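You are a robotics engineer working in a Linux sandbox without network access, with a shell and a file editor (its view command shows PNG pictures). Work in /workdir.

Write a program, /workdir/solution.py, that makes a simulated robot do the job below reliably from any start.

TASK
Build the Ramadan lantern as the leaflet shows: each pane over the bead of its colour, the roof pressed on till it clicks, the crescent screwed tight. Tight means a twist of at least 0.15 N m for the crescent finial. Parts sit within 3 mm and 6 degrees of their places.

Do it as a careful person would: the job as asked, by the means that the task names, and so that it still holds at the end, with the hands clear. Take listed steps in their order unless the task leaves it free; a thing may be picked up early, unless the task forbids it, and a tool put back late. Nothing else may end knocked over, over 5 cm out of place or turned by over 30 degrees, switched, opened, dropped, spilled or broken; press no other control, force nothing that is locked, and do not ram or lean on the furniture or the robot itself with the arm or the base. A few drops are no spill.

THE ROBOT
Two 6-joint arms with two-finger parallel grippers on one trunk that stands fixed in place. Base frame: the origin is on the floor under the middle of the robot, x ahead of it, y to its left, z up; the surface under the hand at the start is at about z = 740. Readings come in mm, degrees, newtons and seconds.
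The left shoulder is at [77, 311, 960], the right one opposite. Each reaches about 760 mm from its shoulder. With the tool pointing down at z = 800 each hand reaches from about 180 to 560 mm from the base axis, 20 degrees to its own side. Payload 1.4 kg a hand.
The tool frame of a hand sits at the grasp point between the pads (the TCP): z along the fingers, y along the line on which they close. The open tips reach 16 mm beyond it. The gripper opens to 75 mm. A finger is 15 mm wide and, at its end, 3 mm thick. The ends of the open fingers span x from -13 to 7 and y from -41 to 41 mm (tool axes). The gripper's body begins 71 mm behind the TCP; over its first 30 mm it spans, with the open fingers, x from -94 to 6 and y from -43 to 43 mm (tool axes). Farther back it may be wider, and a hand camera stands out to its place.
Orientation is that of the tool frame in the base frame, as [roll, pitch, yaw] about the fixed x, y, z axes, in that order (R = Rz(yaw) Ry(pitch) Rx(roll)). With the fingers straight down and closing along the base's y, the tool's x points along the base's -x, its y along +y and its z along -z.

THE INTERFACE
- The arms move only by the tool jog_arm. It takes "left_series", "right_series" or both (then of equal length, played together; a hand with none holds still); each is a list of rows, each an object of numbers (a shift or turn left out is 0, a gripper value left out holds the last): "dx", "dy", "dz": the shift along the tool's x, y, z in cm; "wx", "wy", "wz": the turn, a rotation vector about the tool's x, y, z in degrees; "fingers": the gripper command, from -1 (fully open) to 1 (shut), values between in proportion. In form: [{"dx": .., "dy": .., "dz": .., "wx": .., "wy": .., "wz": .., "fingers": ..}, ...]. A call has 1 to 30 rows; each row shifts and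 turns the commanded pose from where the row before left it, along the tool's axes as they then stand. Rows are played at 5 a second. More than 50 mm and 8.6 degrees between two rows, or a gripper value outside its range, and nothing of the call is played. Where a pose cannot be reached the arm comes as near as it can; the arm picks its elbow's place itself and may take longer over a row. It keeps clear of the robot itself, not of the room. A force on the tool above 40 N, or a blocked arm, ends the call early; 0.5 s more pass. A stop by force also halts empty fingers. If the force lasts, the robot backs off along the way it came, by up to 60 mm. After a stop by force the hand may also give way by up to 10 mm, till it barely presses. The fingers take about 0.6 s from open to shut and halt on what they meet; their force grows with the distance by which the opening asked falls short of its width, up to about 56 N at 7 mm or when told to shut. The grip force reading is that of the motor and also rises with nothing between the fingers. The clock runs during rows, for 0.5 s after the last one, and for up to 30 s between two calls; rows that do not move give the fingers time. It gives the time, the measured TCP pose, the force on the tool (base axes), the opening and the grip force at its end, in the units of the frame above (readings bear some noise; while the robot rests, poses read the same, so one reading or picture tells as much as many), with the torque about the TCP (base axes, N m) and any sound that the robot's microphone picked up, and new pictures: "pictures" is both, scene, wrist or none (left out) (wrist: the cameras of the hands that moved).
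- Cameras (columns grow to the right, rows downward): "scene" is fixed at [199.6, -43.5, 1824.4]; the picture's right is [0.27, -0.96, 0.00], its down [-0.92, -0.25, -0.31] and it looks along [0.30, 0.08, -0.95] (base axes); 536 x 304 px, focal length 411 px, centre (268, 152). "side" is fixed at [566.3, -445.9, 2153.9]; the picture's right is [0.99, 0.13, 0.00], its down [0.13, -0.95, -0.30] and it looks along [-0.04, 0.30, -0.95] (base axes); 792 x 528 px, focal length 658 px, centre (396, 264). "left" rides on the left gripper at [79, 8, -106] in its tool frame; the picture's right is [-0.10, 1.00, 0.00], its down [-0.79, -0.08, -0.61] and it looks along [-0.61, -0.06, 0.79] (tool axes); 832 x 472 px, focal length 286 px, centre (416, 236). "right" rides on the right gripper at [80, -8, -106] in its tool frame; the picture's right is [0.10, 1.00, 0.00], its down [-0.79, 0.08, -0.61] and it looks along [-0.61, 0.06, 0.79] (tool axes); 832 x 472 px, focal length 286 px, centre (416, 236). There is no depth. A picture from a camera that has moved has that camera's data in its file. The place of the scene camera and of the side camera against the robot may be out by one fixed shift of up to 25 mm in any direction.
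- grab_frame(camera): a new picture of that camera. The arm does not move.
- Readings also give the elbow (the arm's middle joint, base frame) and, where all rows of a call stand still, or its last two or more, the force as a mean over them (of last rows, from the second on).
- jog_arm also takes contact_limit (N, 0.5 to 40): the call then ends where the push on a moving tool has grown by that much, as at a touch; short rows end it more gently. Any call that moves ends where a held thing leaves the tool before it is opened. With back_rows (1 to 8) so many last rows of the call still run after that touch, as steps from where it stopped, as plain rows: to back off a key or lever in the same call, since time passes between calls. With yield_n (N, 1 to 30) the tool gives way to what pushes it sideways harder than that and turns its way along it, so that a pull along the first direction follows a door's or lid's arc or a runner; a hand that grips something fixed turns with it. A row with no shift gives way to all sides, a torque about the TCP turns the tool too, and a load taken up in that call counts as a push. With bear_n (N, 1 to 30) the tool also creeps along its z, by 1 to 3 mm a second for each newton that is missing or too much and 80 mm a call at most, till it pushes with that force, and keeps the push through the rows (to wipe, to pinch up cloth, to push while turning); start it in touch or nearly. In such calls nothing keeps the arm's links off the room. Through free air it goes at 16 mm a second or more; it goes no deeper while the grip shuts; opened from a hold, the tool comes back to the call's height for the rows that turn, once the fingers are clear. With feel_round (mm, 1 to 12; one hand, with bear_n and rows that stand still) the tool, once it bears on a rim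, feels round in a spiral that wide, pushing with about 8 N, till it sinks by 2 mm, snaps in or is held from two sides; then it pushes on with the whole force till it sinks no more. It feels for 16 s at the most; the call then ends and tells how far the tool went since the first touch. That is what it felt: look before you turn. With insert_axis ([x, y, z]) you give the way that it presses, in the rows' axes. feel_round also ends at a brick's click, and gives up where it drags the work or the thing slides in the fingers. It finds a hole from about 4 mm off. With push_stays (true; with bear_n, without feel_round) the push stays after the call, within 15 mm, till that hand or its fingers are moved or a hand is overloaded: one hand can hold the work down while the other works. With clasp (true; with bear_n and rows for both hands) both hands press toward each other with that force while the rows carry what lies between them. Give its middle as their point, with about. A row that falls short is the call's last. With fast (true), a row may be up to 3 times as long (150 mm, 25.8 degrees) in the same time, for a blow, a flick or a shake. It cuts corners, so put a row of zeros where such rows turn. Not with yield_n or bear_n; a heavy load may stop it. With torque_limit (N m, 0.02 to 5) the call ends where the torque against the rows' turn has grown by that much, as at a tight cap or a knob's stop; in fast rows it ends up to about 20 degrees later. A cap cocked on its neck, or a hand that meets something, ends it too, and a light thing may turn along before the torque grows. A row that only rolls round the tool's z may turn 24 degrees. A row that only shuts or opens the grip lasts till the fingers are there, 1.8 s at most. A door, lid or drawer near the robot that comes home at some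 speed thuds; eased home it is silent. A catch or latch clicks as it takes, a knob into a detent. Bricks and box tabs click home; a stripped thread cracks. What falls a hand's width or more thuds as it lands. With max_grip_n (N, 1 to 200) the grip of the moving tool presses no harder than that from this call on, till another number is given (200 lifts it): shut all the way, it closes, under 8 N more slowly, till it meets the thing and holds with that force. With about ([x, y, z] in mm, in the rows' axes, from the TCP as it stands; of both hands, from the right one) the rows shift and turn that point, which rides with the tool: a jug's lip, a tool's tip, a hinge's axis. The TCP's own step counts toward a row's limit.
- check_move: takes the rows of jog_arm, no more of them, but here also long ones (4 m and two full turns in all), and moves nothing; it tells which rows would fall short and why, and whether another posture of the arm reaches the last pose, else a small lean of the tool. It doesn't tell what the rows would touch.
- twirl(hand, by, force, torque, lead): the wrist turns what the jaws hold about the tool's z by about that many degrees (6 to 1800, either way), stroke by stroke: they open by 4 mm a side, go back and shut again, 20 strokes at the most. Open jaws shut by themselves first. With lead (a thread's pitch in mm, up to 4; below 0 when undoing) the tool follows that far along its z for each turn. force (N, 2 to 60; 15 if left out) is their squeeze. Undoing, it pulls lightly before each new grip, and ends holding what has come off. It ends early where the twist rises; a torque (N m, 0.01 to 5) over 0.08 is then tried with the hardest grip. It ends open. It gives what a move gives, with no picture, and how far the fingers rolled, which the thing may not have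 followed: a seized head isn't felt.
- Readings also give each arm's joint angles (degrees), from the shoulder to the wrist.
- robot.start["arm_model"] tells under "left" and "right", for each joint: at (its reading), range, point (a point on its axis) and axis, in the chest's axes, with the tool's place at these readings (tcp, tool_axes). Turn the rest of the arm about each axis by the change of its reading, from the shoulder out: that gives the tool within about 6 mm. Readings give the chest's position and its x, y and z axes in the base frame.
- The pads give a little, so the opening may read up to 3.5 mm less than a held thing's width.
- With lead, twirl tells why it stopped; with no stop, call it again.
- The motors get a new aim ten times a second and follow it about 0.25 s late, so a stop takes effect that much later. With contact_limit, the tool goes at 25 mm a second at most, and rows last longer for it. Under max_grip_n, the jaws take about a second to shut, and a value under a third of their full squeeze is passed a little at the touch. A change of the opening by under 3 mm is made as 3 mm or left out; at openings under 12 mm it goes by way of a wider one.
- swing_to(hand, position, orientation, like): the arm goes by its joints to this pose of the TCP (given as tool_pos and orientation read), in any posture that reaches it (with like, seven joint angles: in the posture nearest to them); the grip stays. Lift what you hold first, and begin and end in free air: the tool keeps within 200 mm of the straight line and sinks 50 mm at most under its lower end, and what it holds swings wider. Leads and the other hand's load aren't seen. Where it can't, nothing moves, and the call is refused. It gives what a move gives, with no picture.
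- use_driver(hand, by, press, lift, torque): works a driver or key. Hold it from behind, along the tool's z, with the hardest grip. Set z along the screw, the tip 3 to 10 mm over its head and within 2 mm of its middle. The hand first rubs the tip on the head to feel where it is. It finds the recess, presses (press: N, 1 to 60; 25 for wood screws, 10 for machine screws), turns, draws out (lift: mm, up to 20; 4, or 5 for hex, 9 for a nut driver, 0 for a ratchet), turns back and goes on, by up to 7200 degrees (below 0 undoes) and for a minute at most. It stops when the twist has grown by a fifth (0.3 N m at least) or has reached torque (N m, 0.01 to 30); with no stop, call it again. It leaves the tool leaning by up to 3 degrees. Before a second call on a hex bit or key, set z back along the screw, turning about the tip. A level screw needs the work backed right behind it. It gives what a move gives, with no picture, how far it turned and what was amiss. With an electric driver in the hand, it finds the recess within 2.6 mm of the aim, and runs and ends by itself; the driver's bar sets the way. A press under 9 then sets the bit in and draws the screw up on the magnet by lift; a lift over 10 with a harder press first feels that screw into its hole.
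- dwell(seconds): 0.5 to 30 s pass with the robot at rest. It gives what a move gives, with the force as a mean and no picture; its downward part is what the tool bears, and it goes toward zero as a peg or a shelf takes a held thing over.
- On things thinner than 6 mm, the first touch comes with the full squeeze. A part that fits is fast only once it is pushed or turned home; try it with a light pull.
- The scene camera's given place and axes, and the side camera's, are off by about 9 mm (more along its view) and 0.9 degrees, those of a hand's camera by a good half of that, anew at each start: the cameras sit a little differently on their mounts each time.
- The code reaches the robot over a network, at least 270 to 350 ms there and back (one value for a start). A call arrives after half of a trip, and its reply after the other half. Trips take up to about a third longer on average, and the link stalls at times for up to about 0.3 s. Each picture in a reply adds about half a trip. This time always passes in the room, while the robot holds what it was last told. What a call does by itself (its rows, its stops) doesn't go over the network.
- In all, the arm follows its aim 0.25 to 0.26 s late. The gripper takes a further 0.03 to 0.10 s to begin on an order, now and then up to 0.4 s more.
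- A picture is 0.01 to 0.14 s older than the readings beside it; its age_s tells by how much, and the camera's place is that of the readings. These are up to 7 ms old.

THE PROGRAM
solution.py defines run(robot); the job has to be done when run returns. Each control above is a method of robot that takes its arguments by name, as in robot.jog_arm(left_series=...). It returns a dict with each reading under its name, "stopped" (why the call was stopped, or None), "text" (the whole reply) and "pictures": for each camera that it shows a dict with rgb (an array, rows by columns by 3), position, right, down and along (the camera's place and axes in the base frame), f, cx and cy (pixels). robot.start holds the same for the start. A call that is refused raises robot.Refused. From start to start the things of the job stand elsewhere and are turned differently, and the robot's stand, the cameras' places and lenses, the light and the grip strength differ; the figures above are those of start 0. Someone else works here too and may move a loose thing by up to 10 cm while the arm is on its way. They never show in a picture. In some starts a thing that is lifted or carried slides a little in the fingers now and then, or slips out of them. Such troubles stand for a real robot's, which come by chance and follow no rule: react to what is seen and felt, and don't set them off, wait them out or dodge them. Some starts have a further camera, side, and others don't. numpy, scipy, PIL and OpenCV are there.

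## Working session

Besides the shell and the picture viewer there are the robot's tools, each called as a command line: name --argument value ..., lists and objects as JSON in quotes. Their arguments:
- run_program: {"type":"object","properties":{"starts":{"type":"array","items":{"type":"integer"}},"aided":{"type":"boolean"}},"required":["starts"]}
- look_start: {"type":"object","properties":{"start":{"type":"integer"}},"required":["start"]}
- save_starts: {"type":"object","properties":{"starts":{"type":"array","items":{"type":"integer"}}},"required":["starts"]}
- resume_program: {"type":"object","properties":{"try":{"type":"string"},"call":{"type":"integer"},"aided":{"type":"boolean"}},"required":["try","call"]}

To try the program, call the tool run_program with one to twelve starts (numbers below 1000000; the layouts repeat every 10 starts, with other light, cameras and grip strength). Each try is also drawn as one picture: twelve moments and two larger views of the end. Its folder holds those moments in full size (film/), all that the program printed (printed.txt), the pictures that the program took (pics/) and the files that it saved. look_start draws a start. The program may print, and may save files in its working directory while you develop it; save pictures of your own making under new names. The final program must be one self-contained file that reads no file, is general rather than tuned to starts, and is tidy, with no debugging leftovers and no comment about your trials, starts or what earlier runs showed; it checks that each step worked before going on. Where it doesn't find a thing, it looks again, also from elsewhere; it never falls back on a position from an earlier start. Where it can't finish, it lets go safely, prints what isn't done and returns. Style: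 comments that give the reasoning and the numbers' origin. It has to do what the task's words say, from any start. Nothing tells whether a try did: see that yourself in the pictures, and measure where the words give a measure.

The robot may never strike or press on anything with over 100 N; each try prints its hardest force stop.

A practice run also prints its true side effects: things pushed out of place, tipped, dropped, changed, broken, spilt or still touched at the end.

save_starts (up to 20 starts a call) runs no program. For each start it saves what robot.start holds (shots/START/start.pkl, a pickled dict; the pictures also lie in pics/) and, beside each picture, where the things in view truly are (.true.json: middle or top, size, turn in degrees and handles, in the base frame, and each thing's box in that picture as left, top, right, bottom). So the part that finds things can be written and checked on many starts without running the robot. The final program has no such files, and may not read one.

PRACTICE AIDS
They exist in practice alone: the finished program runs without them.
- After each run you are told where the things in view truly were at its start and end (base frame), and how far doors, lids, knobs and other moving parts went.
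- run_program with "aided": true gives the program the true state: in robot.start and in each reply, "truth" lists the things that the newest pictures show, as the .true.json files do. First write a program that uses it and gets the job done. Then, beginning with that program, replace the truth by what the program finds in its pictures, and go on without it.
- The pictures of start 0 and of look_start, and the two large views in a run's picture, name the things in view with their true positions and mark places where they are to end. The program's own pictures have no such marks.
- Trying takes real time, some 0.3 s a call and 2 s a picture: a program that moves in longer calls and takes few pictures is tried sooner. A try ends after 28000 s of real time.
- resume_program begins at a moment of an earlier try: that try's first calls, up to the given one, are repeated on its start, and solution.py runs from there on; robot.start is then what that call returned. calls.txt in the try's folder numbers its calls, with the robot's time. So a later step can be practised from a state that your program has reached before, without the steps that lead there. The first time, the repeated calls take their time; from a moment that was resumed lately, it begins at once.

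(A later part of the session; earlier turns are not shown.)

```bash
cd /workdir/dev; wc -l src/*; cat src/e_job.py
```

```text
   108 src/a_geometry.py
   280 src/b_shapes.py
   245 src/c_vision.py
   334 src/d_arm.py
  1136 src/e_job.py
  2103 total


# ---------------------------------------------------------------- the parts

ROUND = tuple(range(0, 360, 15))


def stances(shape, height, yaws=(0,), tilts=(0,), rolls=(0,)):
    """Poses of a shape with its middle over the origin, so high above the table."""
    return [shift(0, 0, TABLE + height) @ rz(yaw) @ ry(tilt) @ rz(roll) @ shift(*-shape.middle)
            for yaw in yaws for tilt in tilts for roll in rolls]


@dataclass(eq=False)
class Part:
    shape: Shape
    side: int               # 1 or -1: whether it is looked for on the left or on the right first
    rests: list             # (shape as it shows, stances, doubt): first as it is laid out, then as it may fall
    grips: tuple            # the TCP's height on it, best first
    width: float            # what the fingers read on it
    opening: float
    force: float
    pitches: tuple          # of the tool against its axis, as suit it best; 180 is straight down
    tilts: tuple            # in which it can be set down
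    entry: float            # its foot's height in the lantern where it first has to fit
    sure: float = 0.65      # the least score of a fit that is trusted; the plainer the shape, the more it needs
    bite: float = 9         # how far below that it is surely in
    fence: float = 0        # the height in the lantern that the fingertips must stay above
    slide: float = 0        # from how high above its seat it is guided well enough to slide down by itself
    halt: float = 6         # how high above its seat it may be felt to halt, and still be well in
    turns: tuple = ROUND    # about its axis, that leave it the same
    sides: tuple = ROUND    # from which it can be gripped


# The boards are 12 thick. Loose parts lie on them, beside them or across an edge, so they are sought at half that.
# Openings leave 8 to 12 on each side of a part; forces hold it without marring it, and the roof has to be pressed.
LOOSE = (8, 8, 8, 20, 20, 25)  # the doubt about a part that lies
CANDLE_PART = Part(
    CANDLE, 1,
    [(HELD_UP_CANDLE, stances(CANDLE, 55), (8, 8, 8, 4, 4, 1)),
     (CANDLE, stances(CANDLE, 16, ROUND, (90,)) + stances(CANDLE, 30, ROUND[::2], (65,)), LOOSE)],
    grips=(76,), width=19.5, opening=44, force=25, pitches=(160,), tilts=(0, 90, -90),
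    entry=46, sure=0.72, slide=12, halt=15)
# A pane is taken by the upper corners of its rim, which stand over the posts till it is three quarters in.
PANE_PARTS = {colour: Part(
    pane, 1,
    [(RACKED_PANES[colour], stances(pane, 63, range(0, 180, 12)), (8, 8, 8, 4, 4, 8)),
     (pane, [T for z, tilt in ((8, 90), (30, 65), (48, 35)) for T in stances(pane, z, ROUND, (tilt,), (90,))], LOOSE)],
    grips=(96, 84, 70), width=51, opening=68, force=20, pitches=(155,), tilts=(90, -90, 45, -45),
    entry=POST_TOP, sure=0.6, fence=POST_TOP + 3, slide=78, turns=(0, 180), sides=(90, 270))
    for colour, pane in PANES.items()}
ROOF_PART = Part(
    ROOF, -1,
    [(ROOF, stances(ROOF, 65, range(0, 60, 8)), (15, 15, 15, 8, 8, 8)),
     (ROOF, stances(ROOF, 32, ROUND, (118,), (0, 30)), LOOSE)],
    grips=(58,), width=46.5, opening=70, force=200, pitches=(165,), tilts=(0, 118, -118),
    entry=POST_TOP, bite=5, halt=8, turns=ROUND[::4])
DOME_PART = Part(
    DOME, -1,
    [(DOME, stances(DOME, 29) + stances(DOME, 29, ROUND[::3], (21,)), (8, 8, 8, 12, 12, 1)),
     (DOME, stances(DOME, 31, ROUND[::2], (86, 140)) + stances(DOME, 27, tilts=(180,)), (8, 8, 8, 20, 20, 1))],
    grips=(19,), width=55.5, opening=75, force=25, pitches=(150,), tilts=(0, 86, -86),
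    entry=ROOF_SEAT + STUD_TIP)
FINIAL_PART = Part(
    FINIAL, -1,
    [(FINIAL, stances(FINIAL, 15, range(0, 360, 20), (90, 112), (0, 55, 90, 125)), LOOSE),
     (FINIAL, stances(FINIAL, 33, ROUND[:12:2]), LOOSE)],
    grips=(8,), width=23.6, opening=46, force=40, pitches=(110, 250), tilts=(0, 90, -90),
    entry=ROOF_SEAT + STUD_TIP)


# ---------------------------------------------------------------- the job

CLUTTER = TABLE + 130  # nothing that is laid out stands higher than the frame's posts
RAILS = TABLE + 32     # the top of the panes' rack
# Where the left arm looks for things; the right arm's places mirror them. The table stands between two walls,
# so none of them takes the wrist farther out than the hands are at the start.
STATIONS = ((490, 330), (520, 400), (500, 150), (320, 220), (350, 380), (590, 300), (420, 0), (230, 200))
# Here, with one face toward the left shoulder, that arm reaches all six faces and both arms reach the crescent.
WORKPLACE = shift(303, 18, TABLE) @ rz(40)
MEETING = np.array([370, 0, TABLE + 240])  # where one hand passes a pane to the other, above all that stands about
LIFT, HOVER = 35, 20  # clear of the rack's slots, which are 20 deep; and over the place where a part enters
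SECOND_AIMS = ((0, 0), (0, 0), (1.6, 0), (-1.6, 0), (0, 1.4), (0, -1.4), (3, 0), (-3, 0))


def outlook(target, distance, azimuth, elevation):
    """The tool pose whose camera sees a point from so far, in the part of its picture that the fingers leave free."""
    return shift(*target) @ rz(azimuth) @ ry(90 + elevation) @ shift(0, 0, -distance) @ ry(17) @ shift(-80, 0, 106)


def higher(T, rise):
    return shift(0, 0, rise) @ T


def end_over(part, pose):
    return pose @ about(part.shape.middle, ry(180))


def top_end(view, part, pose, known=None):
    """Which end is the top: a pane's higher one, or where a candle's wick shows. Returns a score and that pose."""
    def merit(T):
        if part.fence or T[2, 2] < -0.9:
            return T[2, 2]
        wick = view.fit(WICK, T, 1.5, (0.5, 0.5, 0.5, 0.2, 0.2, 0.2))
        return (wick.score if wick.count else 0.45) + (0 if known is None else 0.15 * T[:3, 2] @ known[:3, 2])

    return max(((merit(T), T) for T in (pose, end_over(part, pose))), key=lambda entry: entry[0])


def candle_likeness(view, pose):
    """Any pale strip has a candle's outline, and any pale disc that of its end; so its wick and side have to show."""
    slant = abs(wrap(angle(pose[:3, 2], apply(pose, CANDLE.middle) - view.camera[:3, 3]), 180))
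    return min(1, (top_end(view, CANDLE_PART, pose)[0] + 0.25) / 0.8) * min(1, slant / 22)


class Job:
    def __init__(self, robot):
        self.left, self.right = Arm(robot, 'left'), Arm(robot, 'right')
        self.arm = self.right            # the one at work; the other is parked, unless it holds out a pane
        self.lantern = copy.copy(FRAME)  # grows as parts are put on
        self.top = POST_TOP
        self.frame = None                # where the lantern stands
        self.stand = 0                   # counts its moves
        self.beads = np.zeros((3, 3))    # how often each pair of faces showed each colour
        self.last_place = None           # where the part in work was last known to be
        self.dice = np.random.default_rng(0)
        self.spilt = set()               # the kinds of which one may have fallen
        self.tried = []                  # the tool's poses in which it has reached for the part in work
        self.doubts = 0                  # how many tries have failed with the present grip on it
        self.neighbours = []             # (shape, pose) of what stands near a fallen part
        self.slot = self.rack = None     # the poses of a pane that stood in the rack, and of the rack itself

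    # -- getting about

    def raised(self, T, height):
        """T with hand and load above a height, drawn back and tipped as far as the arm needs to reach that."""
        arm, points = self.arm, self.arm.points()
        if apply(T, points)[:, 2].min() > height:
            return T
        outward, q, ways = unit([*(T[:2, 3] - arm.base[:2]), 0]), arm.joints_of(T)[0], []
        for eased in (1, 0.85, 0.7, 0.4):  # a wrist near its limits is straightened on the way
            start = axes(*arm.pose_of(q * [1, 1, 1, 1, eased, eased])[:3, :3].T, T[:3, 3])
            for back, tip in itertools.product((0, 40, 80, 130), (0, 10, -15, 20, -30, 30, 45)):
                way = shift(*-outward * back) @ about(T[:3, 3], turn(*np.cross(outward, UP) * tip)) @ start
                ways.append(higher(way, height - apply(way, points)[:, 2].min()))
                if arm.room(ways[-1]) > 4:
                    return ways[-1]
        return max(ways, key=arm.room)

    def travel(self, target, **options):
        """Goes up, across and down to a pose."""
        height = CLUTTER
        if self.frame is not None:
            line = np.linspace(self.arm.tool[:2, 3], target[:2, 3], 20)
            if np.linalg.norm(line - self.frame[:2, 3], axis=1).min() < 220:  # the hand reaches 130 about its TCP
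                height = max(height, TABLE + self.top)
        arm, width = self.arm, options.get('width')
        start = self.raised(arm.tool, height + 18)
        if width is not None and abs(width - arm.width) > 3 and not np.array_equal(start, arm.tool):
            arm.go(start)  # down among the things the fingers keep their opening, or they might catch one
        arm.go(start, self.raised(target, height + 18), target, **options)

    def park(self):
        self.travel(shift(260, 1.2 * self.arm.base[1], 1030) @ ry(160))

    @property
    def other(self):
        return self.right if self.arm is self.left else self.left

    def use(self, arm):
        """Changes arms. Each sees the lantern up to 2 cm from where the other does, so the new one looks for itself."""
        if arm is not self.arm:
            self.park()
            self.arm = arm
            if self.frame is not None:
                self.get_bearings()

    @contextlib.contextmanager
    def other_at_work(self):
        """Lends the work to the other arm for a few moves."""
        self.arm = self.other
        try:
            yield
        finally:
            self.arm = self.other

    def gap(self, T, points=BULK):
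        """How near the hand's body at T, and further points of the tool, come to the lantern and the neighbours."""
        gaps = [np.inf]
        for shape, pose in self.neighbours + [(self.lantern, self.frame)] * (self.frame is not None):
            seen = inverse(pose) @ T
            if norm((T - pose)[:2, 3]) < 300:
                gaps += [shape.gaps(apply(seen, points)).min(), BODY.gaps(apply(inverse(seen), shape.points())).min()]
        return min(gaps)

    def off_rails(self, points):
        """How near some points come to the rack. Heights are seen to 5 mm, and what lies on the rails is to pass."""
        return np.inf if self.rack is None else RACK.gaps(apply(inverse(self.rack), points + 5 * UP)).min()

    def view(self):
        """The newest picture of the work; a part in the fingers is measured in it."""
        arm, view = self.arm, self.arm.view()
        if arm.part:
            self.measure_load(view)
            view.blockers.append((arm.part.shape, arm.tool @ arm.held))
        return view

    def measure_load(self, view):
        """Finds the part in the fingers. It may have slid down, or swung about the line of the grip."""
        arm, tool, dice = self.arm, self.arm.tool, np.random.default_rng(0)

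        def fit(T, spread=4):
            return view.fit(arm.part.shape, T, spread, (2, 1.5, 2, 2, 5, 3), pivot=inverse(T) @ tool)

        # A strong edge behind the part can draw a wide fit away, so a narrow one is tried from where it was last seen.
        best = first = best_fit([fit(tool @ arm.gripped), fit(tool @ arm.held, 1.5)])
        if first.score < min(0.93, arm.hold_score - 0.04):
            scatter = (3, 0, 3, 0, 8, 0) if first.score > 0.4 else (8, 0, 8, 0, 12, 0)
            fits = [fit(higher(tool @ step(dice.normal(0, 1, 6) * scatter) @ arm.gripped, -slid))
                    for slid in (-5, 0, 6, 12, 18) * 12]
            found = best_fit(f for f in fits if f.count > 0.8 * first.count)
            if found.score > max(0.5, first.score + 0.03):
                arm.gripped = inverse(tool) @ found.pose
                best = best_fit([found, fit(found.pose)])
            arm.hold_score = max(best.score, 0.6)
        if best.score > 0.5:
            arm.held = inverse(tool) @ best.pose
        arm.load_seen = best.score > 0.35
        log('held', best.score, best.count, best is first, amounts(arm.held @ inverse(arm.gripped)))

    def look_at(self, point, distance, azimuth=0.0, elevation=55):
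        """Takes a picture of a point, as nearly from the side asked as reach and the things about allow."""
        arm, points = self.arm, self.arm.points()
        changes = sorted(itertools.product((0, 30, 60, 100, 150), (0, -12, 12, -24, 24, 35), (0, 0.3, 0.6, 1)),
                         key=lambda change: change[0] / 60 + abs(change[1]) / 12 + change[2] * (abs(azimuth) + 1) / 20)
        for farther, steeper, less in changes:
            bearing = heading(point - arm.base) + azimuth * (1 - less)
            T = outlook(point, distance + farther, bearing, elevation + steeper)
            if arm.part:  # the load fills the picture's middle
                T = T @ shift(0, 0.4 * distance * arm.left, 0)
            if arm.room(T) > 6 and apply(T, points)[:, 2].min() > CLUTTER + 10 and self.gap(T, points) > 30:
                self.travel(T, width=None if arm.part else 6, pictures='wrist')
                return self.view()
        return None

    # -- the frame

    def level(self, T):
        """A seen pose of the lantern stood upright on the table. Its top, where the work is, keeps its place."""
        return shift(*apply(T, self.top * UP)[:2], TABLE) @ rz(heading(T[:, 0]))

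    def find_lantern(self, view, guess, radius=120):
        """The lantern in a picture: at the guess, or else wherever it has been moved within the radius."""
        fit = view.refit(self.lantern, guess, (8, 8, 8, 2, 2, 3), good=0.72, tries=4)
        if fit.score < 0.72 or fit.count < 100:
            poses = view.search(self.lantern, stances(FRAME, POST_TOP / 2, range(0, 60, 6)), guess[:2, 3], radius)
            fits = [view.fit(self.lantern, T, 6, (20, 20, 20, 5, 5, 6)) for T in poses]
            found = best_fit(f for f in fits if f.count > 150 and angle(f.pose[:3, 2], UP) < 10)
            if found.score > max(0.64, fit.score + 0.05):
                # Its edges look the same every 60 degrees; beads and panes tell the faces apart.
                pose = max((found.pose @ rz(a) for a in range(0, 360, 60)),
                           key=lambda T: view.colours(self.lantern, T).sum() - angle(T[:3, 0], guess[:3, 0]) / 90)
                fit = view.fit(self.lantern, pose, 1.5)
        log('lantern', fit.score, fit.count, '' if fit.pose is None else show(fit.pose))
        if fit.score < (0.6 if fit.count >= 100 else 0.85) or fit.count < 50:  # a few edges have to fit all the better
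            return NO_FIT
        if self.frame is not None and norm(fit.pose[:2, 3] - self.frame[:2, 3]) > 25:
            self.moved()
< truncated lines 276-848 >
...rt, seat)
        rise = self.release(part, seat, arm.held)[1]
        end = place @ shift(0, 0, rise)
        if (arm.tool @ arm.held)[2, 3] - end[2, 3] > 10:
            arm.go(end @ shift(0, 0, 5) @ inverse(arm.held), pace=0.25)
        short = arm.sink(arm.held[:3, 3], end[:3, 3])
        log('down', short, amounts(inverse(end) @ arm.tool @ arm.held))
        # The roof rests on its catches, and a candle held askew binds in its cup till it is let go.
        # A pane that has strayed sideways is beside its grooves.
        if short > max(6, part.halt - rise) or norm((end - arm.tool @ arm.held)[:2, 3]) > 6:
            arm.go(higher(end, part.entry - seat[2, 3] + 10) @ inverse(arm.held), pace=0.3)
            self.doubts += 1
            raise Failed('it stuck on its way down')
        if part is ROOF_PART:
            self.press_home()
        self.last_place = self.frame[:2, 3]
        arm.let_go(part.opening)
        # A hand that came from the side leaves that way; the others go straight up.
        back = arm.tool @ shift(0, 0, -45)
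        arm.go(back if arm.tool[2, 2] > -0.6 and arm.room(back) > 0 else higher(arm.tool, 30), pace=0.4)

    def press_home(self):
        """Presses the roof on, ever harder, till it is heard to click; the robot stops itself at 40 N."""
        arm = self.arm
        foot = arm.held[:3, 3]
        for force in range(6, 40, 4):
            clicked = self.clicked()
            arm.press(foot, -force * UP)
            log('press', force, apply(arm.tool, foot), arm.reply[arm.side + '_ft_force'], arm.heard)
            if clicked:
                break
        arm.press(foot, ZERO)
        if not self.clicked():
            arm.go(higher(arm.tool, 20), pace=0.3)
            raise Failed('it did not click')

    def clicked(self):
        return any(sound in self.arm.heard for sound in ('snap', 'click'))

    def push_down(self, seat, rise):
        """Pushes a pane that hangs in its grooves home with the shut fingertips."""
        arm, top = self.arm, self.frame @ seat @ shift(0, 0, PANE_HEIGHT)
        T = max((top @ rz(side) @ ry(pitch) @ shift(0, 0, -16) for side in (90, 270) for pitch in range(150, 211, 10)),
                key=lambda T: min(arm.ease(T), arm.ease(higher(T, rise + 20)), self.gap(T)) + 20 * -T[2, 2])
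        self.travel(higher(T, rise + 20), width=0)
        arm.sink(16 * UP, top[:3, 3])
        arm.go(higher(T, rise + 20), pace=0.4)

    def inspect(self, part, seat, azimuth=0.0):
        """Looks at a seat from the side. Returns the part's pose in the lantern, or None if it is not there."""
        # The roof hides the posts' tops, so the frame's foot has to be in its picture too.
        middle = apply(self.frame, 85 * UP) if part is ROOF_PART else apply(self.frame @ seat, part.shape.middle)
        facing = wrap(heading((self.frame @ seat)[:, 1]) - heading(middle - self.arm.base), 180)
        azimuth += 0.6 * facing if part.fence else 0
        elevation, farther = 55 if seat[2, 3] < ROOF_SEAT else 30, 50 * (part is ROOF_PART)
        yaws = range(0, 180, 20) if part is FINIAL_PART else (0,)
        rises = (0, -6, 6, 14, 24, *range(34, 85 if part.fence else 0, 10))  # a pane may hang high in its grooves
        bare, self.lantern = self.lantern, self.lantern.joined(part.shape, seat, edges=False)
        try:
            for more, distance in ((0, 220), (30, 260), (-30, 260)):
                view = self.look_at(middle, distance + farther, azimuth + more, elevation)
                frame = self.find_lantern(view, self.frame).pose if view else None
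                if frame is None:
                    self.seek_lantern()
                    continue
                view.blockers.append((bare, frame))
                starts = [frame @ higher(seat, rise) @ rz(yaw) for rise in rises for yaw in yaws]
                fit = best_fit(view.fit(part.shape, T, 3, (1, 1, 4, 1, 1, 2 + 2 * len(yaws))) for T in starts)
                log('inspect', fit.score, fit.count, '' if fit.pose is None else (round(float(view.share(part.shape, fit.pose)), 2),
                    amounts(inverse(frame @ seat) @ fit.pose)))
                if fit.score > 0.5 and view.share(part.shape, fit.pose) > 0.3:
                    error = amounts(inverse(frame @ seat) @ fit.pose)
                    if not part.fence or (error[2] > -5 and abs(error[5]) < 4.5):  # else it stands beside its grooves
                        return inverse(frame) @ fit.pose
            return None
        finally:
            self.lantern = bare

    def seated(self, part, seat):
        """Whether pictures show the part down in its seat. If so, it counts as part of the lantern from now on."""
        self.top = max(self.top, seat[2, 3] + 2 * part.shape.middle[2])
        for azimuth in (0, 20, -20, 40):
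            found = self.inspect(part, seat, azimuth)
            if found is None:
                return False
            rise = found[2, 3] - seat[2, 3]
            # A picture gives heights to 3 mm, so a second look that shows little more than that is let pass.
            if rise < (6 if azimuth else 3.5) or part is FINIAL_PART:  # that one is still to be turned
                if part is not FINIAL_PART:
                    self.lantern = self.lantern.joined(part.shape, seat, edges=part in (ROOF_PART, DOME_PART))
                return True
            if part.fence:
                with self.retrying('pushing the pane home'):
                    self.push_down(seat, rise)
        raise Lost('it stays too high')

    @contextlib.contextmanager
    def retrying(self, what):
        """Catches a failed try and backs the hand off, ready for the next one."""
        try:
            yield
        except Failed as trouble:
            print(f'{what}: {trouble}; trying again')
            with contextlib.suppress(Failed):
                for arm in (self.left, self.right):
                    if arm.part and not arm.still_holds():
                        self.last_place, self.neighbours = arm.tool[:2, 3], []
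                self.arm.go(higher(self.arm.tool, 30), pace=0.4)
            if norm(self.other.tool[:2, 3] - MEETING[:2]) < 180:  # a pane was being passed
                for _ in range(2):
                    with contextlib.suppress(Failed):
                        self.park()
                    self.arm, self.neighbours = self.other, []

    def fetch(self, part, seats):
        """Takes one step toward holding a part so that it suits a seat.

        Once it does, this returns the number of the first such seat, and that seat as the part will be turned in it.
        """
        if self.top == POST_TOP and self.astray()[0] > 45:
            self.bring_frame()
        if self.other.part:
            self.use(self.other)
        if not self.arm.part:
            pose = self.hunt(part)
            tries = sum(norm(T[:3, 3] - apply(pose, part.shape.middle)) < 70 for T in self.tried)
            if self.drags(part, pose) and (tries >= 2 or self.plan(part, pose, seats[-1], {})[1] is None):
                self.drag(part, pose)
                return None
            suited = (seat for seat in seats[:-1] if self.plan(part, pose, seat, {})[0] > 0)
            self.take(part, pose, next(suited, seats[-1]))
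        for choice, seat in enumerate(seats):
            merit, turned = self.best_turn(part, seat, self.arm.held)
            log('turn', merit, choice)
            if merit >= 1 and self.doubts < 3:
                return choice, turned
        (self.hand_over if part.fence else self.lay_aside)(seats[-1])
        return None

    def mount(self, part, seats):
        """Puts a part in the first of the seats that suits, till a picture shows it there; that seat is struck off."""
        self.last_place, self.neighbours, self.tried, aim = None, [], [], None
        for _ in range(14):
            with self.retrying(part.shape.name):
                # If it left the fingers over the lantern and no picture has told yet, it may well be in its seat.
                if not aim or self.arm.part or norm(self.last_place - self.frame[:2, 3]) > 80:
                    aim = None
                    aim = self.fetch(part, seats)
                    if not aim:
                        continue
                    self.arm.heard = ''
                    self.put(part, aim[1])
                if self.seated(part, aim[1]):
                    del seats[aim[0]]
                    return
                aim = None
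                raise Failed('it is not in its place')
        raise Lost('it could not be put in its place')

    # -- the crescent

    def screw(self, finial):
        """Turns the crescent down its thread by half turns, then tightens it. finial is its pose in the lantern."""
        arm, centre, tilt = self.arm, apply(self.frame, NUT_GRIP * UP), 0
        ahead = heading(centre - arm.base)

        def grip(azimuth, rise=0.0):
            # Leaning by 13 degrees keeps the wrist in reach all the way round; higher up it has to lean more.
            return shift(*centre + rise * UP) @ rz(ahead) @ ry(-tilt) @ rz(azimuth) @ ry(167 - 0.3 * max(rise, 0))

        def sweep(end, rise=0.0):
            start = wrap(heading(arm.tool[:, 1]) - 90 - ahead)
            return [grip(azimuth, rise) for azimuth in np.linspace(start, end, 7)[1:]]

        tilt = np.clip(4 - arm.room(grip(90)), 0, 8)  # far out, the pads have to take up a slant
        self.travel(grip(0, 68), width=50, pictures='wrist')
        for rise in (30, 0):
            centre = apply(self.follow_lantern(self.view()), NUT_GRIP * UP)
            arm.go(grip(0, arm.tool[2, 3] - centre[2]), grip(0, rise), pace=0.36, pictures='wrist')
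        # The fingers take the nut on both sides of the crescent's plate.
        azimuth = wrap(heading((self.frame @ finial)[:, 0]) - ahead, 180)
        try:
            for _ in range(24):
                azimuth += 180 * (azimuth < -75)
                arm.hold(width=50)
                arm.go(*sweep(azimuth))
                arm.settle(ZERO, centre, 1.2)
                arm.hold(width=0, max_grip_n=40)
                if abs(arm.width - FINIAL_PART.width) > 4:
                    raise Failed('the fingers missed the nut')
                snug = arm.go(*sweep(-90, -3), torque_limit=0.15)
                log('stroke', snug, arm.width, arm.reply[arm.side + '_wrist_torque'], arm.reply[arm.side + '_ft_force'], arm.tool[:3, 3] - centre)
                if snug and self.tighten(centre):
                    return
                azimuth = wrap(heading(arm.tool[:, 1]) - 90 - ahead)
            raise Failed('it did not get tight')
        finally:
            arm.let_go(50)
            arm.go(*sweep(0), grip(0, 68), pace=0.7)

    def tighten(self, centre):
        """Turns on in small steps till the twist reads twice what is asked, as friction is in the reading too.

        The twist grows by 0.017 N m a degree, and the whole lantern turns along from 0.45 N m on.
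        """
        arm, twists = self.arm, [0.0]
        for _ in range(14):
            aim = about(centre, rz(-2)) @ arm.aim
            if abs(arm.joints_of(aim)[0][5]) > JOINT_SPANS[5]:
                break
            arm.play(arm.bridge(arm.joints_of(aim)[0], 3), max_grip_n=200)
            twists.append(arm.reply[arm.side + '_wrist_torque'][2])
            if min(twists[-2:]) > 0.32 or (len(twists) > 4 and max(twists) < 0.11):  # tight, or it was a false stop
                break
        log('twists', twists)
        arm.press(ZERO, ZERO)
        return sorted(twists)[-2:][0] > 0.24

    def screw_tight(self):
        """Screws the crescent on with the nearer arm, till it is tight and a picture shows it down on the dome."""
        tight = False
        for _ in range(6):
            with self.retrying('screwing the crescent'):
                own, others = (norm(self.frame[:3, 3] - arm.base) for arm in (self.arm, self.other))
                self.use(self.other if others < own - 25 else self.arm)
                finial = self.inspect(FINIAL_PART, shift(0, 0, FINIAL_SEAT))
                if tight and finial is not None and finial[2, 3] < FINIAL_SEAT + 3:
                    return
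                tight = False
                if finial is None:
                    self.mount(FINIAL_PART, [shift(0, 0, FINIAL_START)])
                    continue
                self.screw(finial)
                tight = True
        raise Lost('it could not be screwed tight')

    # -- the leaflet

    def build(self, todo):
        """Works through the leaflet, striking each step off the list as it is done."""
        for arm in (self.right, self.left):
            arm.find_camera()
        self.use(self.left)
        for _ in range(3):
            with self.retrying('setting up the frame'):
                faces = self.set_up_frame()
                break
        else:
            raise Lost('the frame could not be set up')
        for colour, face in faces.items():
            for half in (0, 180):
                self.lantern = self.lantern.joined(bead(colour), rz(60 * face + half), edges=False)
        steps = [(CANDLE_PART, [shift(0, 0, FLOOR)]),
                 *((PANE_PARTS[colour], [rz(60 * face + half) @ shift(0, PANE_APOTHEM, FLOOR) for half in (0, 180)])
                   for colour, face in faces.items()),
                 (ROOF_PART, [shift(0, 0, ROOF_SEAT)]), (DOME_PART, [shift(0, 0, DOME_SEAT)]),
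                 (FINIAL_PART, [shift(0, 0, FINIAL_START)])]
        put_off = set()
        while steps:
            part, seats = steps.pop(0)
            seats.sort(key=lambda seat: (self.frame @ seat)[0, 3])
            try:
                while seats:
                    self.mount(part, seats)
                    todo.remove(part.shape.name)
            except Lost as trouble:
                if not part.fence or part in put_off:
                    raise
                # The panes' order is free, and one that has fallen among the others is easier to get after them.
                print(f'{part.shape.name}: {trouble}; coming back to it after the other panes')
                put_off.add(part)
                steps.insert(-3, (part, seats))
                self.clear_away()
        self.screw_tight()
        todo.remove('screwing')

    def clear_away(self):
        """Sets down whatever is still held and takes the hand away."""
        with contextlib.suppress(Failed):
            if self.other.part:
                self.use(self.other)
            if self.arm.part:
                self.lay_aside(shift(0, 0, FLOOR))
        with contextlib.suppress(Failed):
            self.park()


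def run(robot):
    job = Job(robot)
    todo = ['candle', *(f'{colour} pane' for colour in GLASS for _ in range(2)), 'roof', 'dome', 'finial', 'screwing']
    try:
        job.build(todo)
        print('The lantern is built.')
    except (Failed, Lost) as trouble:
        print(f'Stopped, as {trouble}. Not done: {", ".join(todo)}.')
    job.clear_away()
```

```bash
cd /workdir/dev; sed -n 274,560p src/e_job.py
```

```text
        fit = view.fit(self.lantern, self.frame, 4, (3.5, 3.5, 2.5, 0.8, 0.8, 1.5), pivot=shift(0, 0, self.top))
        log('follow', fit.score, fit.count, '' if fit.pose is None else show(fit.pose))
        if fit.count < 100:
            return fit.pose if fit.score > 0.65 else self.frame
        if fit.score < 0.65:
            stand, freer = self.stand, self.find_lantern(view, self.frame)
            if freer.pose is None:
                self.seek_lantern()
            if freer.pose is None or stand != self.stand:
                raise Failed('the lantern is not where it was')
            if freer.score > fit.score + 0.04:
                fit = freer
        self.frame = self.level(fit.pose)
        return fit.pose

    def moved(self):
        self.stand += 1
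        self.beads[:] = 0

    def seek_lantern(self):
        """Looks for the lantern from well above, first where it last stood, then all over the table's middle."""
        places = [] if self.frame is None else [self.frame[:2, 3]]
        for place in places + [(490, -50), (380, -50), (480, -200), (480, 120), (330, -150), (580, -50)]:
            point = np.array([*place, TABLE + 60])
            view = self.look_at(point, 380, 0, 50)
            guess = shift(*place, TABLE) if self.frame is None else self.frame
            if view and self.find_lantern(view, guess, 200).score > 0.64:
                return
        raise Failed('the lantern frame was not found')

    def sight(self, azimuth, elevation, distance):
        """One more view of the frame, to learn the arm's errors and the beads' colours."""
        arm, view = self.arm, self.look_at(apply(self.frame, FRAME.middle), distance, azimuth, elevation)
        fit = self.find_lantern(view, self.frame) if view else NO_FIT
        if fit.pose is None:
            return self.seek_lantern()
        view.blockers.append((self.lantern, fit.pose))
        for face, colour in itertools.product(range(6), range(3)):
            self.beads[face % 3, colour] += view.share(bead(GLASS[colour]), fit.pose @ rz(60 * face))
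        seen = inverse(view.camera) @ fit.pose
        arm.calibrate(seen, fit.info, self.stand)
        self.frame = self.level(arm.tool @ arm.mount @ seen)
        log('errors', arm.errors, show(arm.tool @ arm.mount @ seen))

    def get_bearings(self):
        """Looks at the lantern; an arm needs three different views before its errors are known."""
        views = ((0, 50, 320), (45 * self.arm.left, 45, 280), (-40 * self.arm.left, 60, 280))
        for view in views[:max(1, 3 - len(self.arm.sightings))]:
            self.sight(*view)

    def astray(self):
        """How far the frame stands from the workplace, and the turn that it lacks."""
        return norm((WORKPLACE - self.frame)[:3, 3]), wrap(heading(WORKPLACE[:, 0]) - heading(self.frame[:, 0]), 60)

    def plan_pull(self, arm):
        """The merit of an arm's best grasp on a post, that grasp, and how far toward the workplace it can pull.

        The fingers close across one face, between its outer lip and the next face's inner one. That is
        the post's narrowest width, 15, so it does not twist in them.
        """
        pull, options = (WORKPLACE - self.frame)[:3, 3], []
        for face, x, way, pitch in itertools.product(range(0, 360, 60), (27, -27), (0, 180), range(125, 171, 5)):
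            grasp = rz(face) @ shift(x, 49.5, 112) @ rz(way) @ ry(pitch)
            T = self.frame @ grasp
            taking = min(arm.room(T), arm.room(higher(T, 45)), 12)
            if taking > 0:
                taking = min(taking, self.gap(T))
                cost = 0.1 * angle(pull, T[:3, 3] - apply(self.frame, 112 * UP)) + 0.1 * angle(T[:3, 2], -UP)
                for share in (1, 0.4):
                    goal = shift(*share * pull) @ self.frame @ rz(share * self.astray()[1])
                    merit = min(taking, arm.room(goal @ grasp))
                    options.append((merit - 30 * (merit < 2) - cost - 12 * (1 - share), grasp, goal))
        return max(options, key=lambda option: option[0], default=(-np.inf, None, None))

    def draw_frame(self):
        """Pulls the frame by a post toward the workplace, with the arm that suits it better."""
        free = [arm for arm in (self.arm, self.other) if not arm.part]
        self.use(max(free, key=lambda arm: self.plan_pull(arm)[0] + 5 * (arm is self.arm)))
        arm = self.arm
        _, grasp, goal = self.plan_pull(arm)
        log('merit', _, arm.side)
        if grasp is None:
            raise Failed('the frame stands out of reach')
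        self.travel(higher(self.frame @ grasp, 45), width=42, pictures='wrist')
        target = self.follow_lantern(self.view()) @ grasp
        arm.go(higher(target, 35), pace=0.4)
        arm.settle(ZERO, target[:3, 3] + 35 * UP, 2)
        arm.go(target, pace=0.3)
        arm.hold(width=0, max_grip_n=200)
        try:
            if not 11 < arm.width < 19:
                raise Failed('the post was missed')
            held, end = inverse(arm.tool) @ self.frame, goal @ inverse(self.frame) @ arm.tool
            # Pulled flat, so high up, it would tip; an upward pull takes load off its leading edge.
            arm.go(higher(arm.tool, 12), higher(end, 12), pace=0.34)
            arm.go(end, pace=0.2)
            self.frame = self.level(arm.tool @ held)
        finally:
            self.moved()
            arm.let_go(42)
            arm.go(higher(arm.tool, 45))

    def bring_frame(self):
        for leeway in (1, 1, 1, 1.5, 2):
            if (np.abs(self.astray()) < leeway * np.array([20, 12])).all():
                return
            with self.retrying('bringing the frame near'):
                self.draw_frame()
            self.get_bearings()

    def set_up_frame(self):
        """Finds the frame, brings it in reach and returns the first of the two opposite faces for each colour."""
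        self.use(self.right)
        self.seek_lantern()
        self.get_bearings()
        self.bring_frame()
        self.use(self.right)
        for view in ((-60, 45, 280), (50, 65, 260), (10, 35, 300)):
            self.sight(*view)
        self.use(self.left)
        for view in ((20, 70, 230), (60, 45, 280), (-50, 65, 260), (0, 40, 280)):
            self.sight(*view)
            totals = sorted((self.beads[order, range(3)].sum(), order) for order in itertools.permutations(range(3)))
            if totals[-1][0] > totals[-2][0] + 1.5:
                log('beads', self.beads.round(1).tolist())
                return dict(zip(GLASS, totals[-1][1]))
        raise Failed('the beads could not be told apart')

    # -- finding a part

    def matches(self, view, rests, place, radius, known=None):
        """All fits of a part near a place, scored by edges and colour; known is a pose that it was seen in before."""
        for shape, poses, doubt in rests:
            pane, starts = 'pane' in shape.name, view.search(shape, poses, place, radius, 12)
            if known is not None and min(angle(T[:3, 2], known[:3, 2]) for T in poses) < 40:
                starts += [known, *view.search(shape, [shift(*-np.array(place)) @ known], place, radius, 1)]
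            for fit in (view.fit(shape, T, 6, doubt) for T in starts):
                middle = apply(fit.pose, shape.middle) if fit.count >= 45 else ZERO
                if not -25 < middle[2] - TABLE < 100 or norm((middle - self.frame[:3, 3])[:2]) < 70:
                    continue  # it is not on the table, or it is in the lantern
                moved = 0 if known is None else norm(middle[:2] - place)
                colour = min(1, view.share(shape, fit.pose) / 0.45)
                likeness = candle_likeness(view, fit.pose) if shape.name == 'candle' else 1
                if known is not None and moved < 12:  # glare or a poor angle may hide what it showed before
                    colour, likeness = max(colour, 0.8 * pane), max(likeness, 0.8)
                score = fit.score * colour * likeness * min(1, fit.count / 70)
                yield fit._replace(score=score - pane * max(0, moved - 25) / 100)  # farther off, it may be its twin

    def survey(self, views, middle):
        """Notes the parts and the rack that stand round a fallen part, so that the hand keeps clear of them."""
        self.neighbours, middles = [], [middle]
        for view, part in itertools.product(views, (*PANE_PARTS.values(), CANDLE_PART, ROOF_PART, DOME_PART)):
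            for fit in self.matches(view, part.rests[:1], middle[:2], 150):
                place = apply(fit.pose, part.shape.middle)
                if fit.score > part.sure and min(norm(place - other) for other in middles) > 20:
                    self.neighbours.append((part.shape, fit.pose))
                    middles.append(place)
                    if part.fence and self.slot is None:
                        self.slot = fit.pose
        log('neighbours', [(shape.name, show(T)) for shape, T in self.neighbours])
        if self.slot is not None:
            slots = (shift(x, y, 12) @ rz(a) for x in (-76, 0, 76) for y in RACK_ROWS for a in (0, 180))
            self.find_rack(views[0], [self.slot @ inverse(slot) for slot in slots])

    def find_rack(self, view, guesses):
        view.blockers += self.neighbours
        fits = (view.refit(RACK, guess, (10, 10, 8, 2, 2, 3), good=0.75, tries=3) for guess in guesses)
        fit = best_fit(fit for fit in fits if fit.count > 50)
        log('rack', fit.score, fit.count, '' if fit.pose is None else show(fit.pose))
        if fit.score > 0.6:
            self.rack = fit.pose

    def spot(self, view, part, place, radius, fallen, known=None):
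        """The part's best fit in a picture."""
        lantern = view.refit(self.lantern, self.frame, (12, 12, 12, 2, 2, 3), good=0.65, tries=6)
        view.blank(self.lantern, lantern.pose if lantern.score > 0.6 and lantern.count > 100 else self.frame)
        fits = list(self.matches(view, part.rests[:1 + fallen], place, radius, known))
        # Of two panes the nearer one comes first: it can be gripped more steeply, as the nearer face needs.
        good = [fit for fit in fits if fit.score > 0.8 and known is None and part.fence]
        if good:
            nearest = min(norm(fit.pose[:3, 3] - self.arm.base) for fit in good)
            fits = [fit for fit in good if norm(fit.pose[:3, 3] - self.arm.base) < nearest + 20]
        fit = best_fit(fits)
        if fit.score > 0 and (part.fence or part is CANDLE_PART):
            fit = fit._replace(pose=top_end(view, part, fit.pose, known)[1])
        log('spot', part.shape.name, fit.score, fit.count, '' if fit.pose is None else show(fit.pose))
        return fit

    def look_for(self, part, place, fallen):
        """Looks round a place from afar, and again from near by if something there is like the part."""
        far = self.look_at(np.array([*place, TABLE + 30]), 330)
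        fit = self.spot(far, part, place, 240, fallen) if far else NO_FIT
        if fit.score < part.sure - 0.15:
            return None
        middle = apply(fit.pose, part.shape.middle)
        near = self.look_at(middle, 220, 0, 60)
        if near:
            fit = self.spot(near, part, middle[:2], 60 * fallen, fallen, fit.pose)
        if fit.score < part.sure:
            return None
        if fallen:
            self.survey([near, far] if near else [far], apply(fit.pose, part.shape.middle))
        elif part.fence:
            self.slot = fit.pose
        return fit.pose

    def hunt(self, part):
        """Searches the table with one arm after the other. The one that finds the part in its reach stays at work."""
        side, seen = part.side, False
        if self.last_place is not None:
            side = self.last_place[1]
            self.spilt.add(part)
        for turn_round, arm in enumerate((self.left, self.right)[::1 if side > 0 else -1] * 2):
            self.use(arm)
            for place in [self.last_place] * (self.last_place is not None) + [(x, y * arm.left) for x, y in STATIONS]:
                # What is less likely comes second: a part that fell unnoticed, or the racked twin of a fallen pane.
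                pose = self.look_for(part, place, (part in self.spilt) != (turn_round > 1))
                if pose is not None:
                    if any(ease > 0 for ease, *_ in self.grasps(part, pose)) or self.drags(part, pose):
                        return pose
                    self.last_place, seen = apply(pose, part.shape.middle)[:2], True
                    break
        raise Lost('it lies out of reach' if seen else 'it was not found')

    # -- choosing a grasp

    def release(self, part, seat, held):
        """How well the arm manages to put a part in a seat, and how far above the seat it lets go."""
        T, hand = self.frame @ seat @ inverse(held), np.r_[BULK, fingers(part.opening)[8:], fingers(part.width)[8:]]
        entering = self.arm.ease(higher(T, part.entry + HOVER - seat[2, 3]))
        if part.fence:
            # To steer it in, the pads have to hold it and its foot must show between the picture's top and the fingers.
            _, down, ahead = apply(inverse(self.arm.mount), held[:3, 3])
            row = 100 * down / ahead
            entering = min(entering, row + 78, 27 - row, 10 * (7 - abs(inverse(held)[1, 3])))
        least = max(0, part.fence - apply(seat @ inverse(held), fingers(part.width))[:, 2].min())
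        for rise in np.arange(least, max(least, part.slide) + 1, 12):  # the less it slides, the better
            merit = min(entering, self.arm.ease(higher(T, rise)), 20 - 0.3 * (rise - least))
            if merit > 0:
                merit = min(merit, 2 * self.gap(higher(T, rise), hand) - 6)
            if merit > 3 or entering < 0:
                break
        return merit, rise

    def best_turn(self, part, seat, held):
        """Of the turns in which the part fits its seat, the one that the arm manages best, and how well."""
        seats = [seat @ rz(a) for a in part.turns]
        return max(((self.release(part, turned, held)[0], turned) for turned in seats), key=lambda entry: entry[0])

    def ground(self, part, pose):
        """The height of what a part rests on."""
        return TABLE if self.other.part else apply(pose, part.shape.marks[:, 0])[:, 2].min()

    def grasps(self, part, pose, like=None):
        """The grasps that the arm can make on a part: ease, cost, kind, the grasp in its axes, and its pose."""
        yield from self.grasps_from_above(part, pose, like)
        if part.fence and pose[2, 2] < 0.5:  # either end of a lying pane may become its top
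            yield from self.grasps_from_above(part, end_over(part, pose), like)

    def grasps_from_above(self, part, pose, like):
        arm, shut, floor = self.arm, fingers(part.width), self.ground(part, pose)
        hand, jaws = np.r_[BULK, fingers(part.opening), shut], swept(part.width, part.opening)
        first = heading(pose[2]) if part.turns is ROUND else 0  # a round part can be gripped dead level
        for grip, side, pitch in itertools.product(part.grips, part.sides, range(50, 311, 5)):
            grasp = shift(0, 0, grip) @ rz(first + side) @ ry(pitch)
            T = pose @ grasp
            if T[2, 2] > -0.6:
                continue
            # The tips reach 16 beyond the TCP, so on a low part the hand stays back.
            back = max(0, (floor + (0 if part.fence else 1.5) - apply(T, shut)[:, 2].min()) / -T[2, 2])
            T, grasp = T @ shift(0, 0, -back), grasp @ shift(0, 0, -back)
            if apply(T, BULK)[:, 2].min() < max(RAILS + 4, T[2, 3] + 10) or arm.room(T) < 2:
                continue
            pads, rest = (part.shape.gaps(apply(grasp, points)).min() for points in (PAD, np.r_[BULK, shut[8:]]))
            # The pads have to reach it; nothing else of the hand may, and the fingers must not shut on a rail.
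            if pads > 2.5 or rest < 0 or self.off_rails(apply(T, jaws)) < 0.5:
                continue
            gap = min(self.gap(higher(T, rise), hand) for rise in (0, 45, 90))
            cost = 0.15 * min(abs(pitch - best) for best in part.pitches) + 0.4 * back + 4 * part.grips.index(grip)
            if part.fence and back > 7:
                # The tips alone pinch it: best square on, not at its very end, with the rest on the camera's side.
                cost = 0.6 * abs(wrap(pitch - 90, 180)) + 40 * (grip == part.grips[0]) + 12 * (pitch < 180)
            cost += 0.6 * max(0, 18 + 20 * bool(self.other.part) - gap)  # other postures see things 1 or 2 cm off
            cost += 0.15 * max(0, abs(apply(T, WRIST_POINT)[1]) - max(abs(T[1, 3]), 520))  # toward the wall
            cost += 15 * sum(norm(amounts(inverse(tried) @ T) * [1, 1, 1, 0.4, 0.4, 0.4]) < 12 for tried in self.tried)
            if self.other.part:  # only the pictures from this grasp find a pane that is held out; edge on, they cannot
                sight = unit(apply(inverse(pose) @ higher(T, 30), arm.mount[:3, 3]) - part.shape.middle)
```

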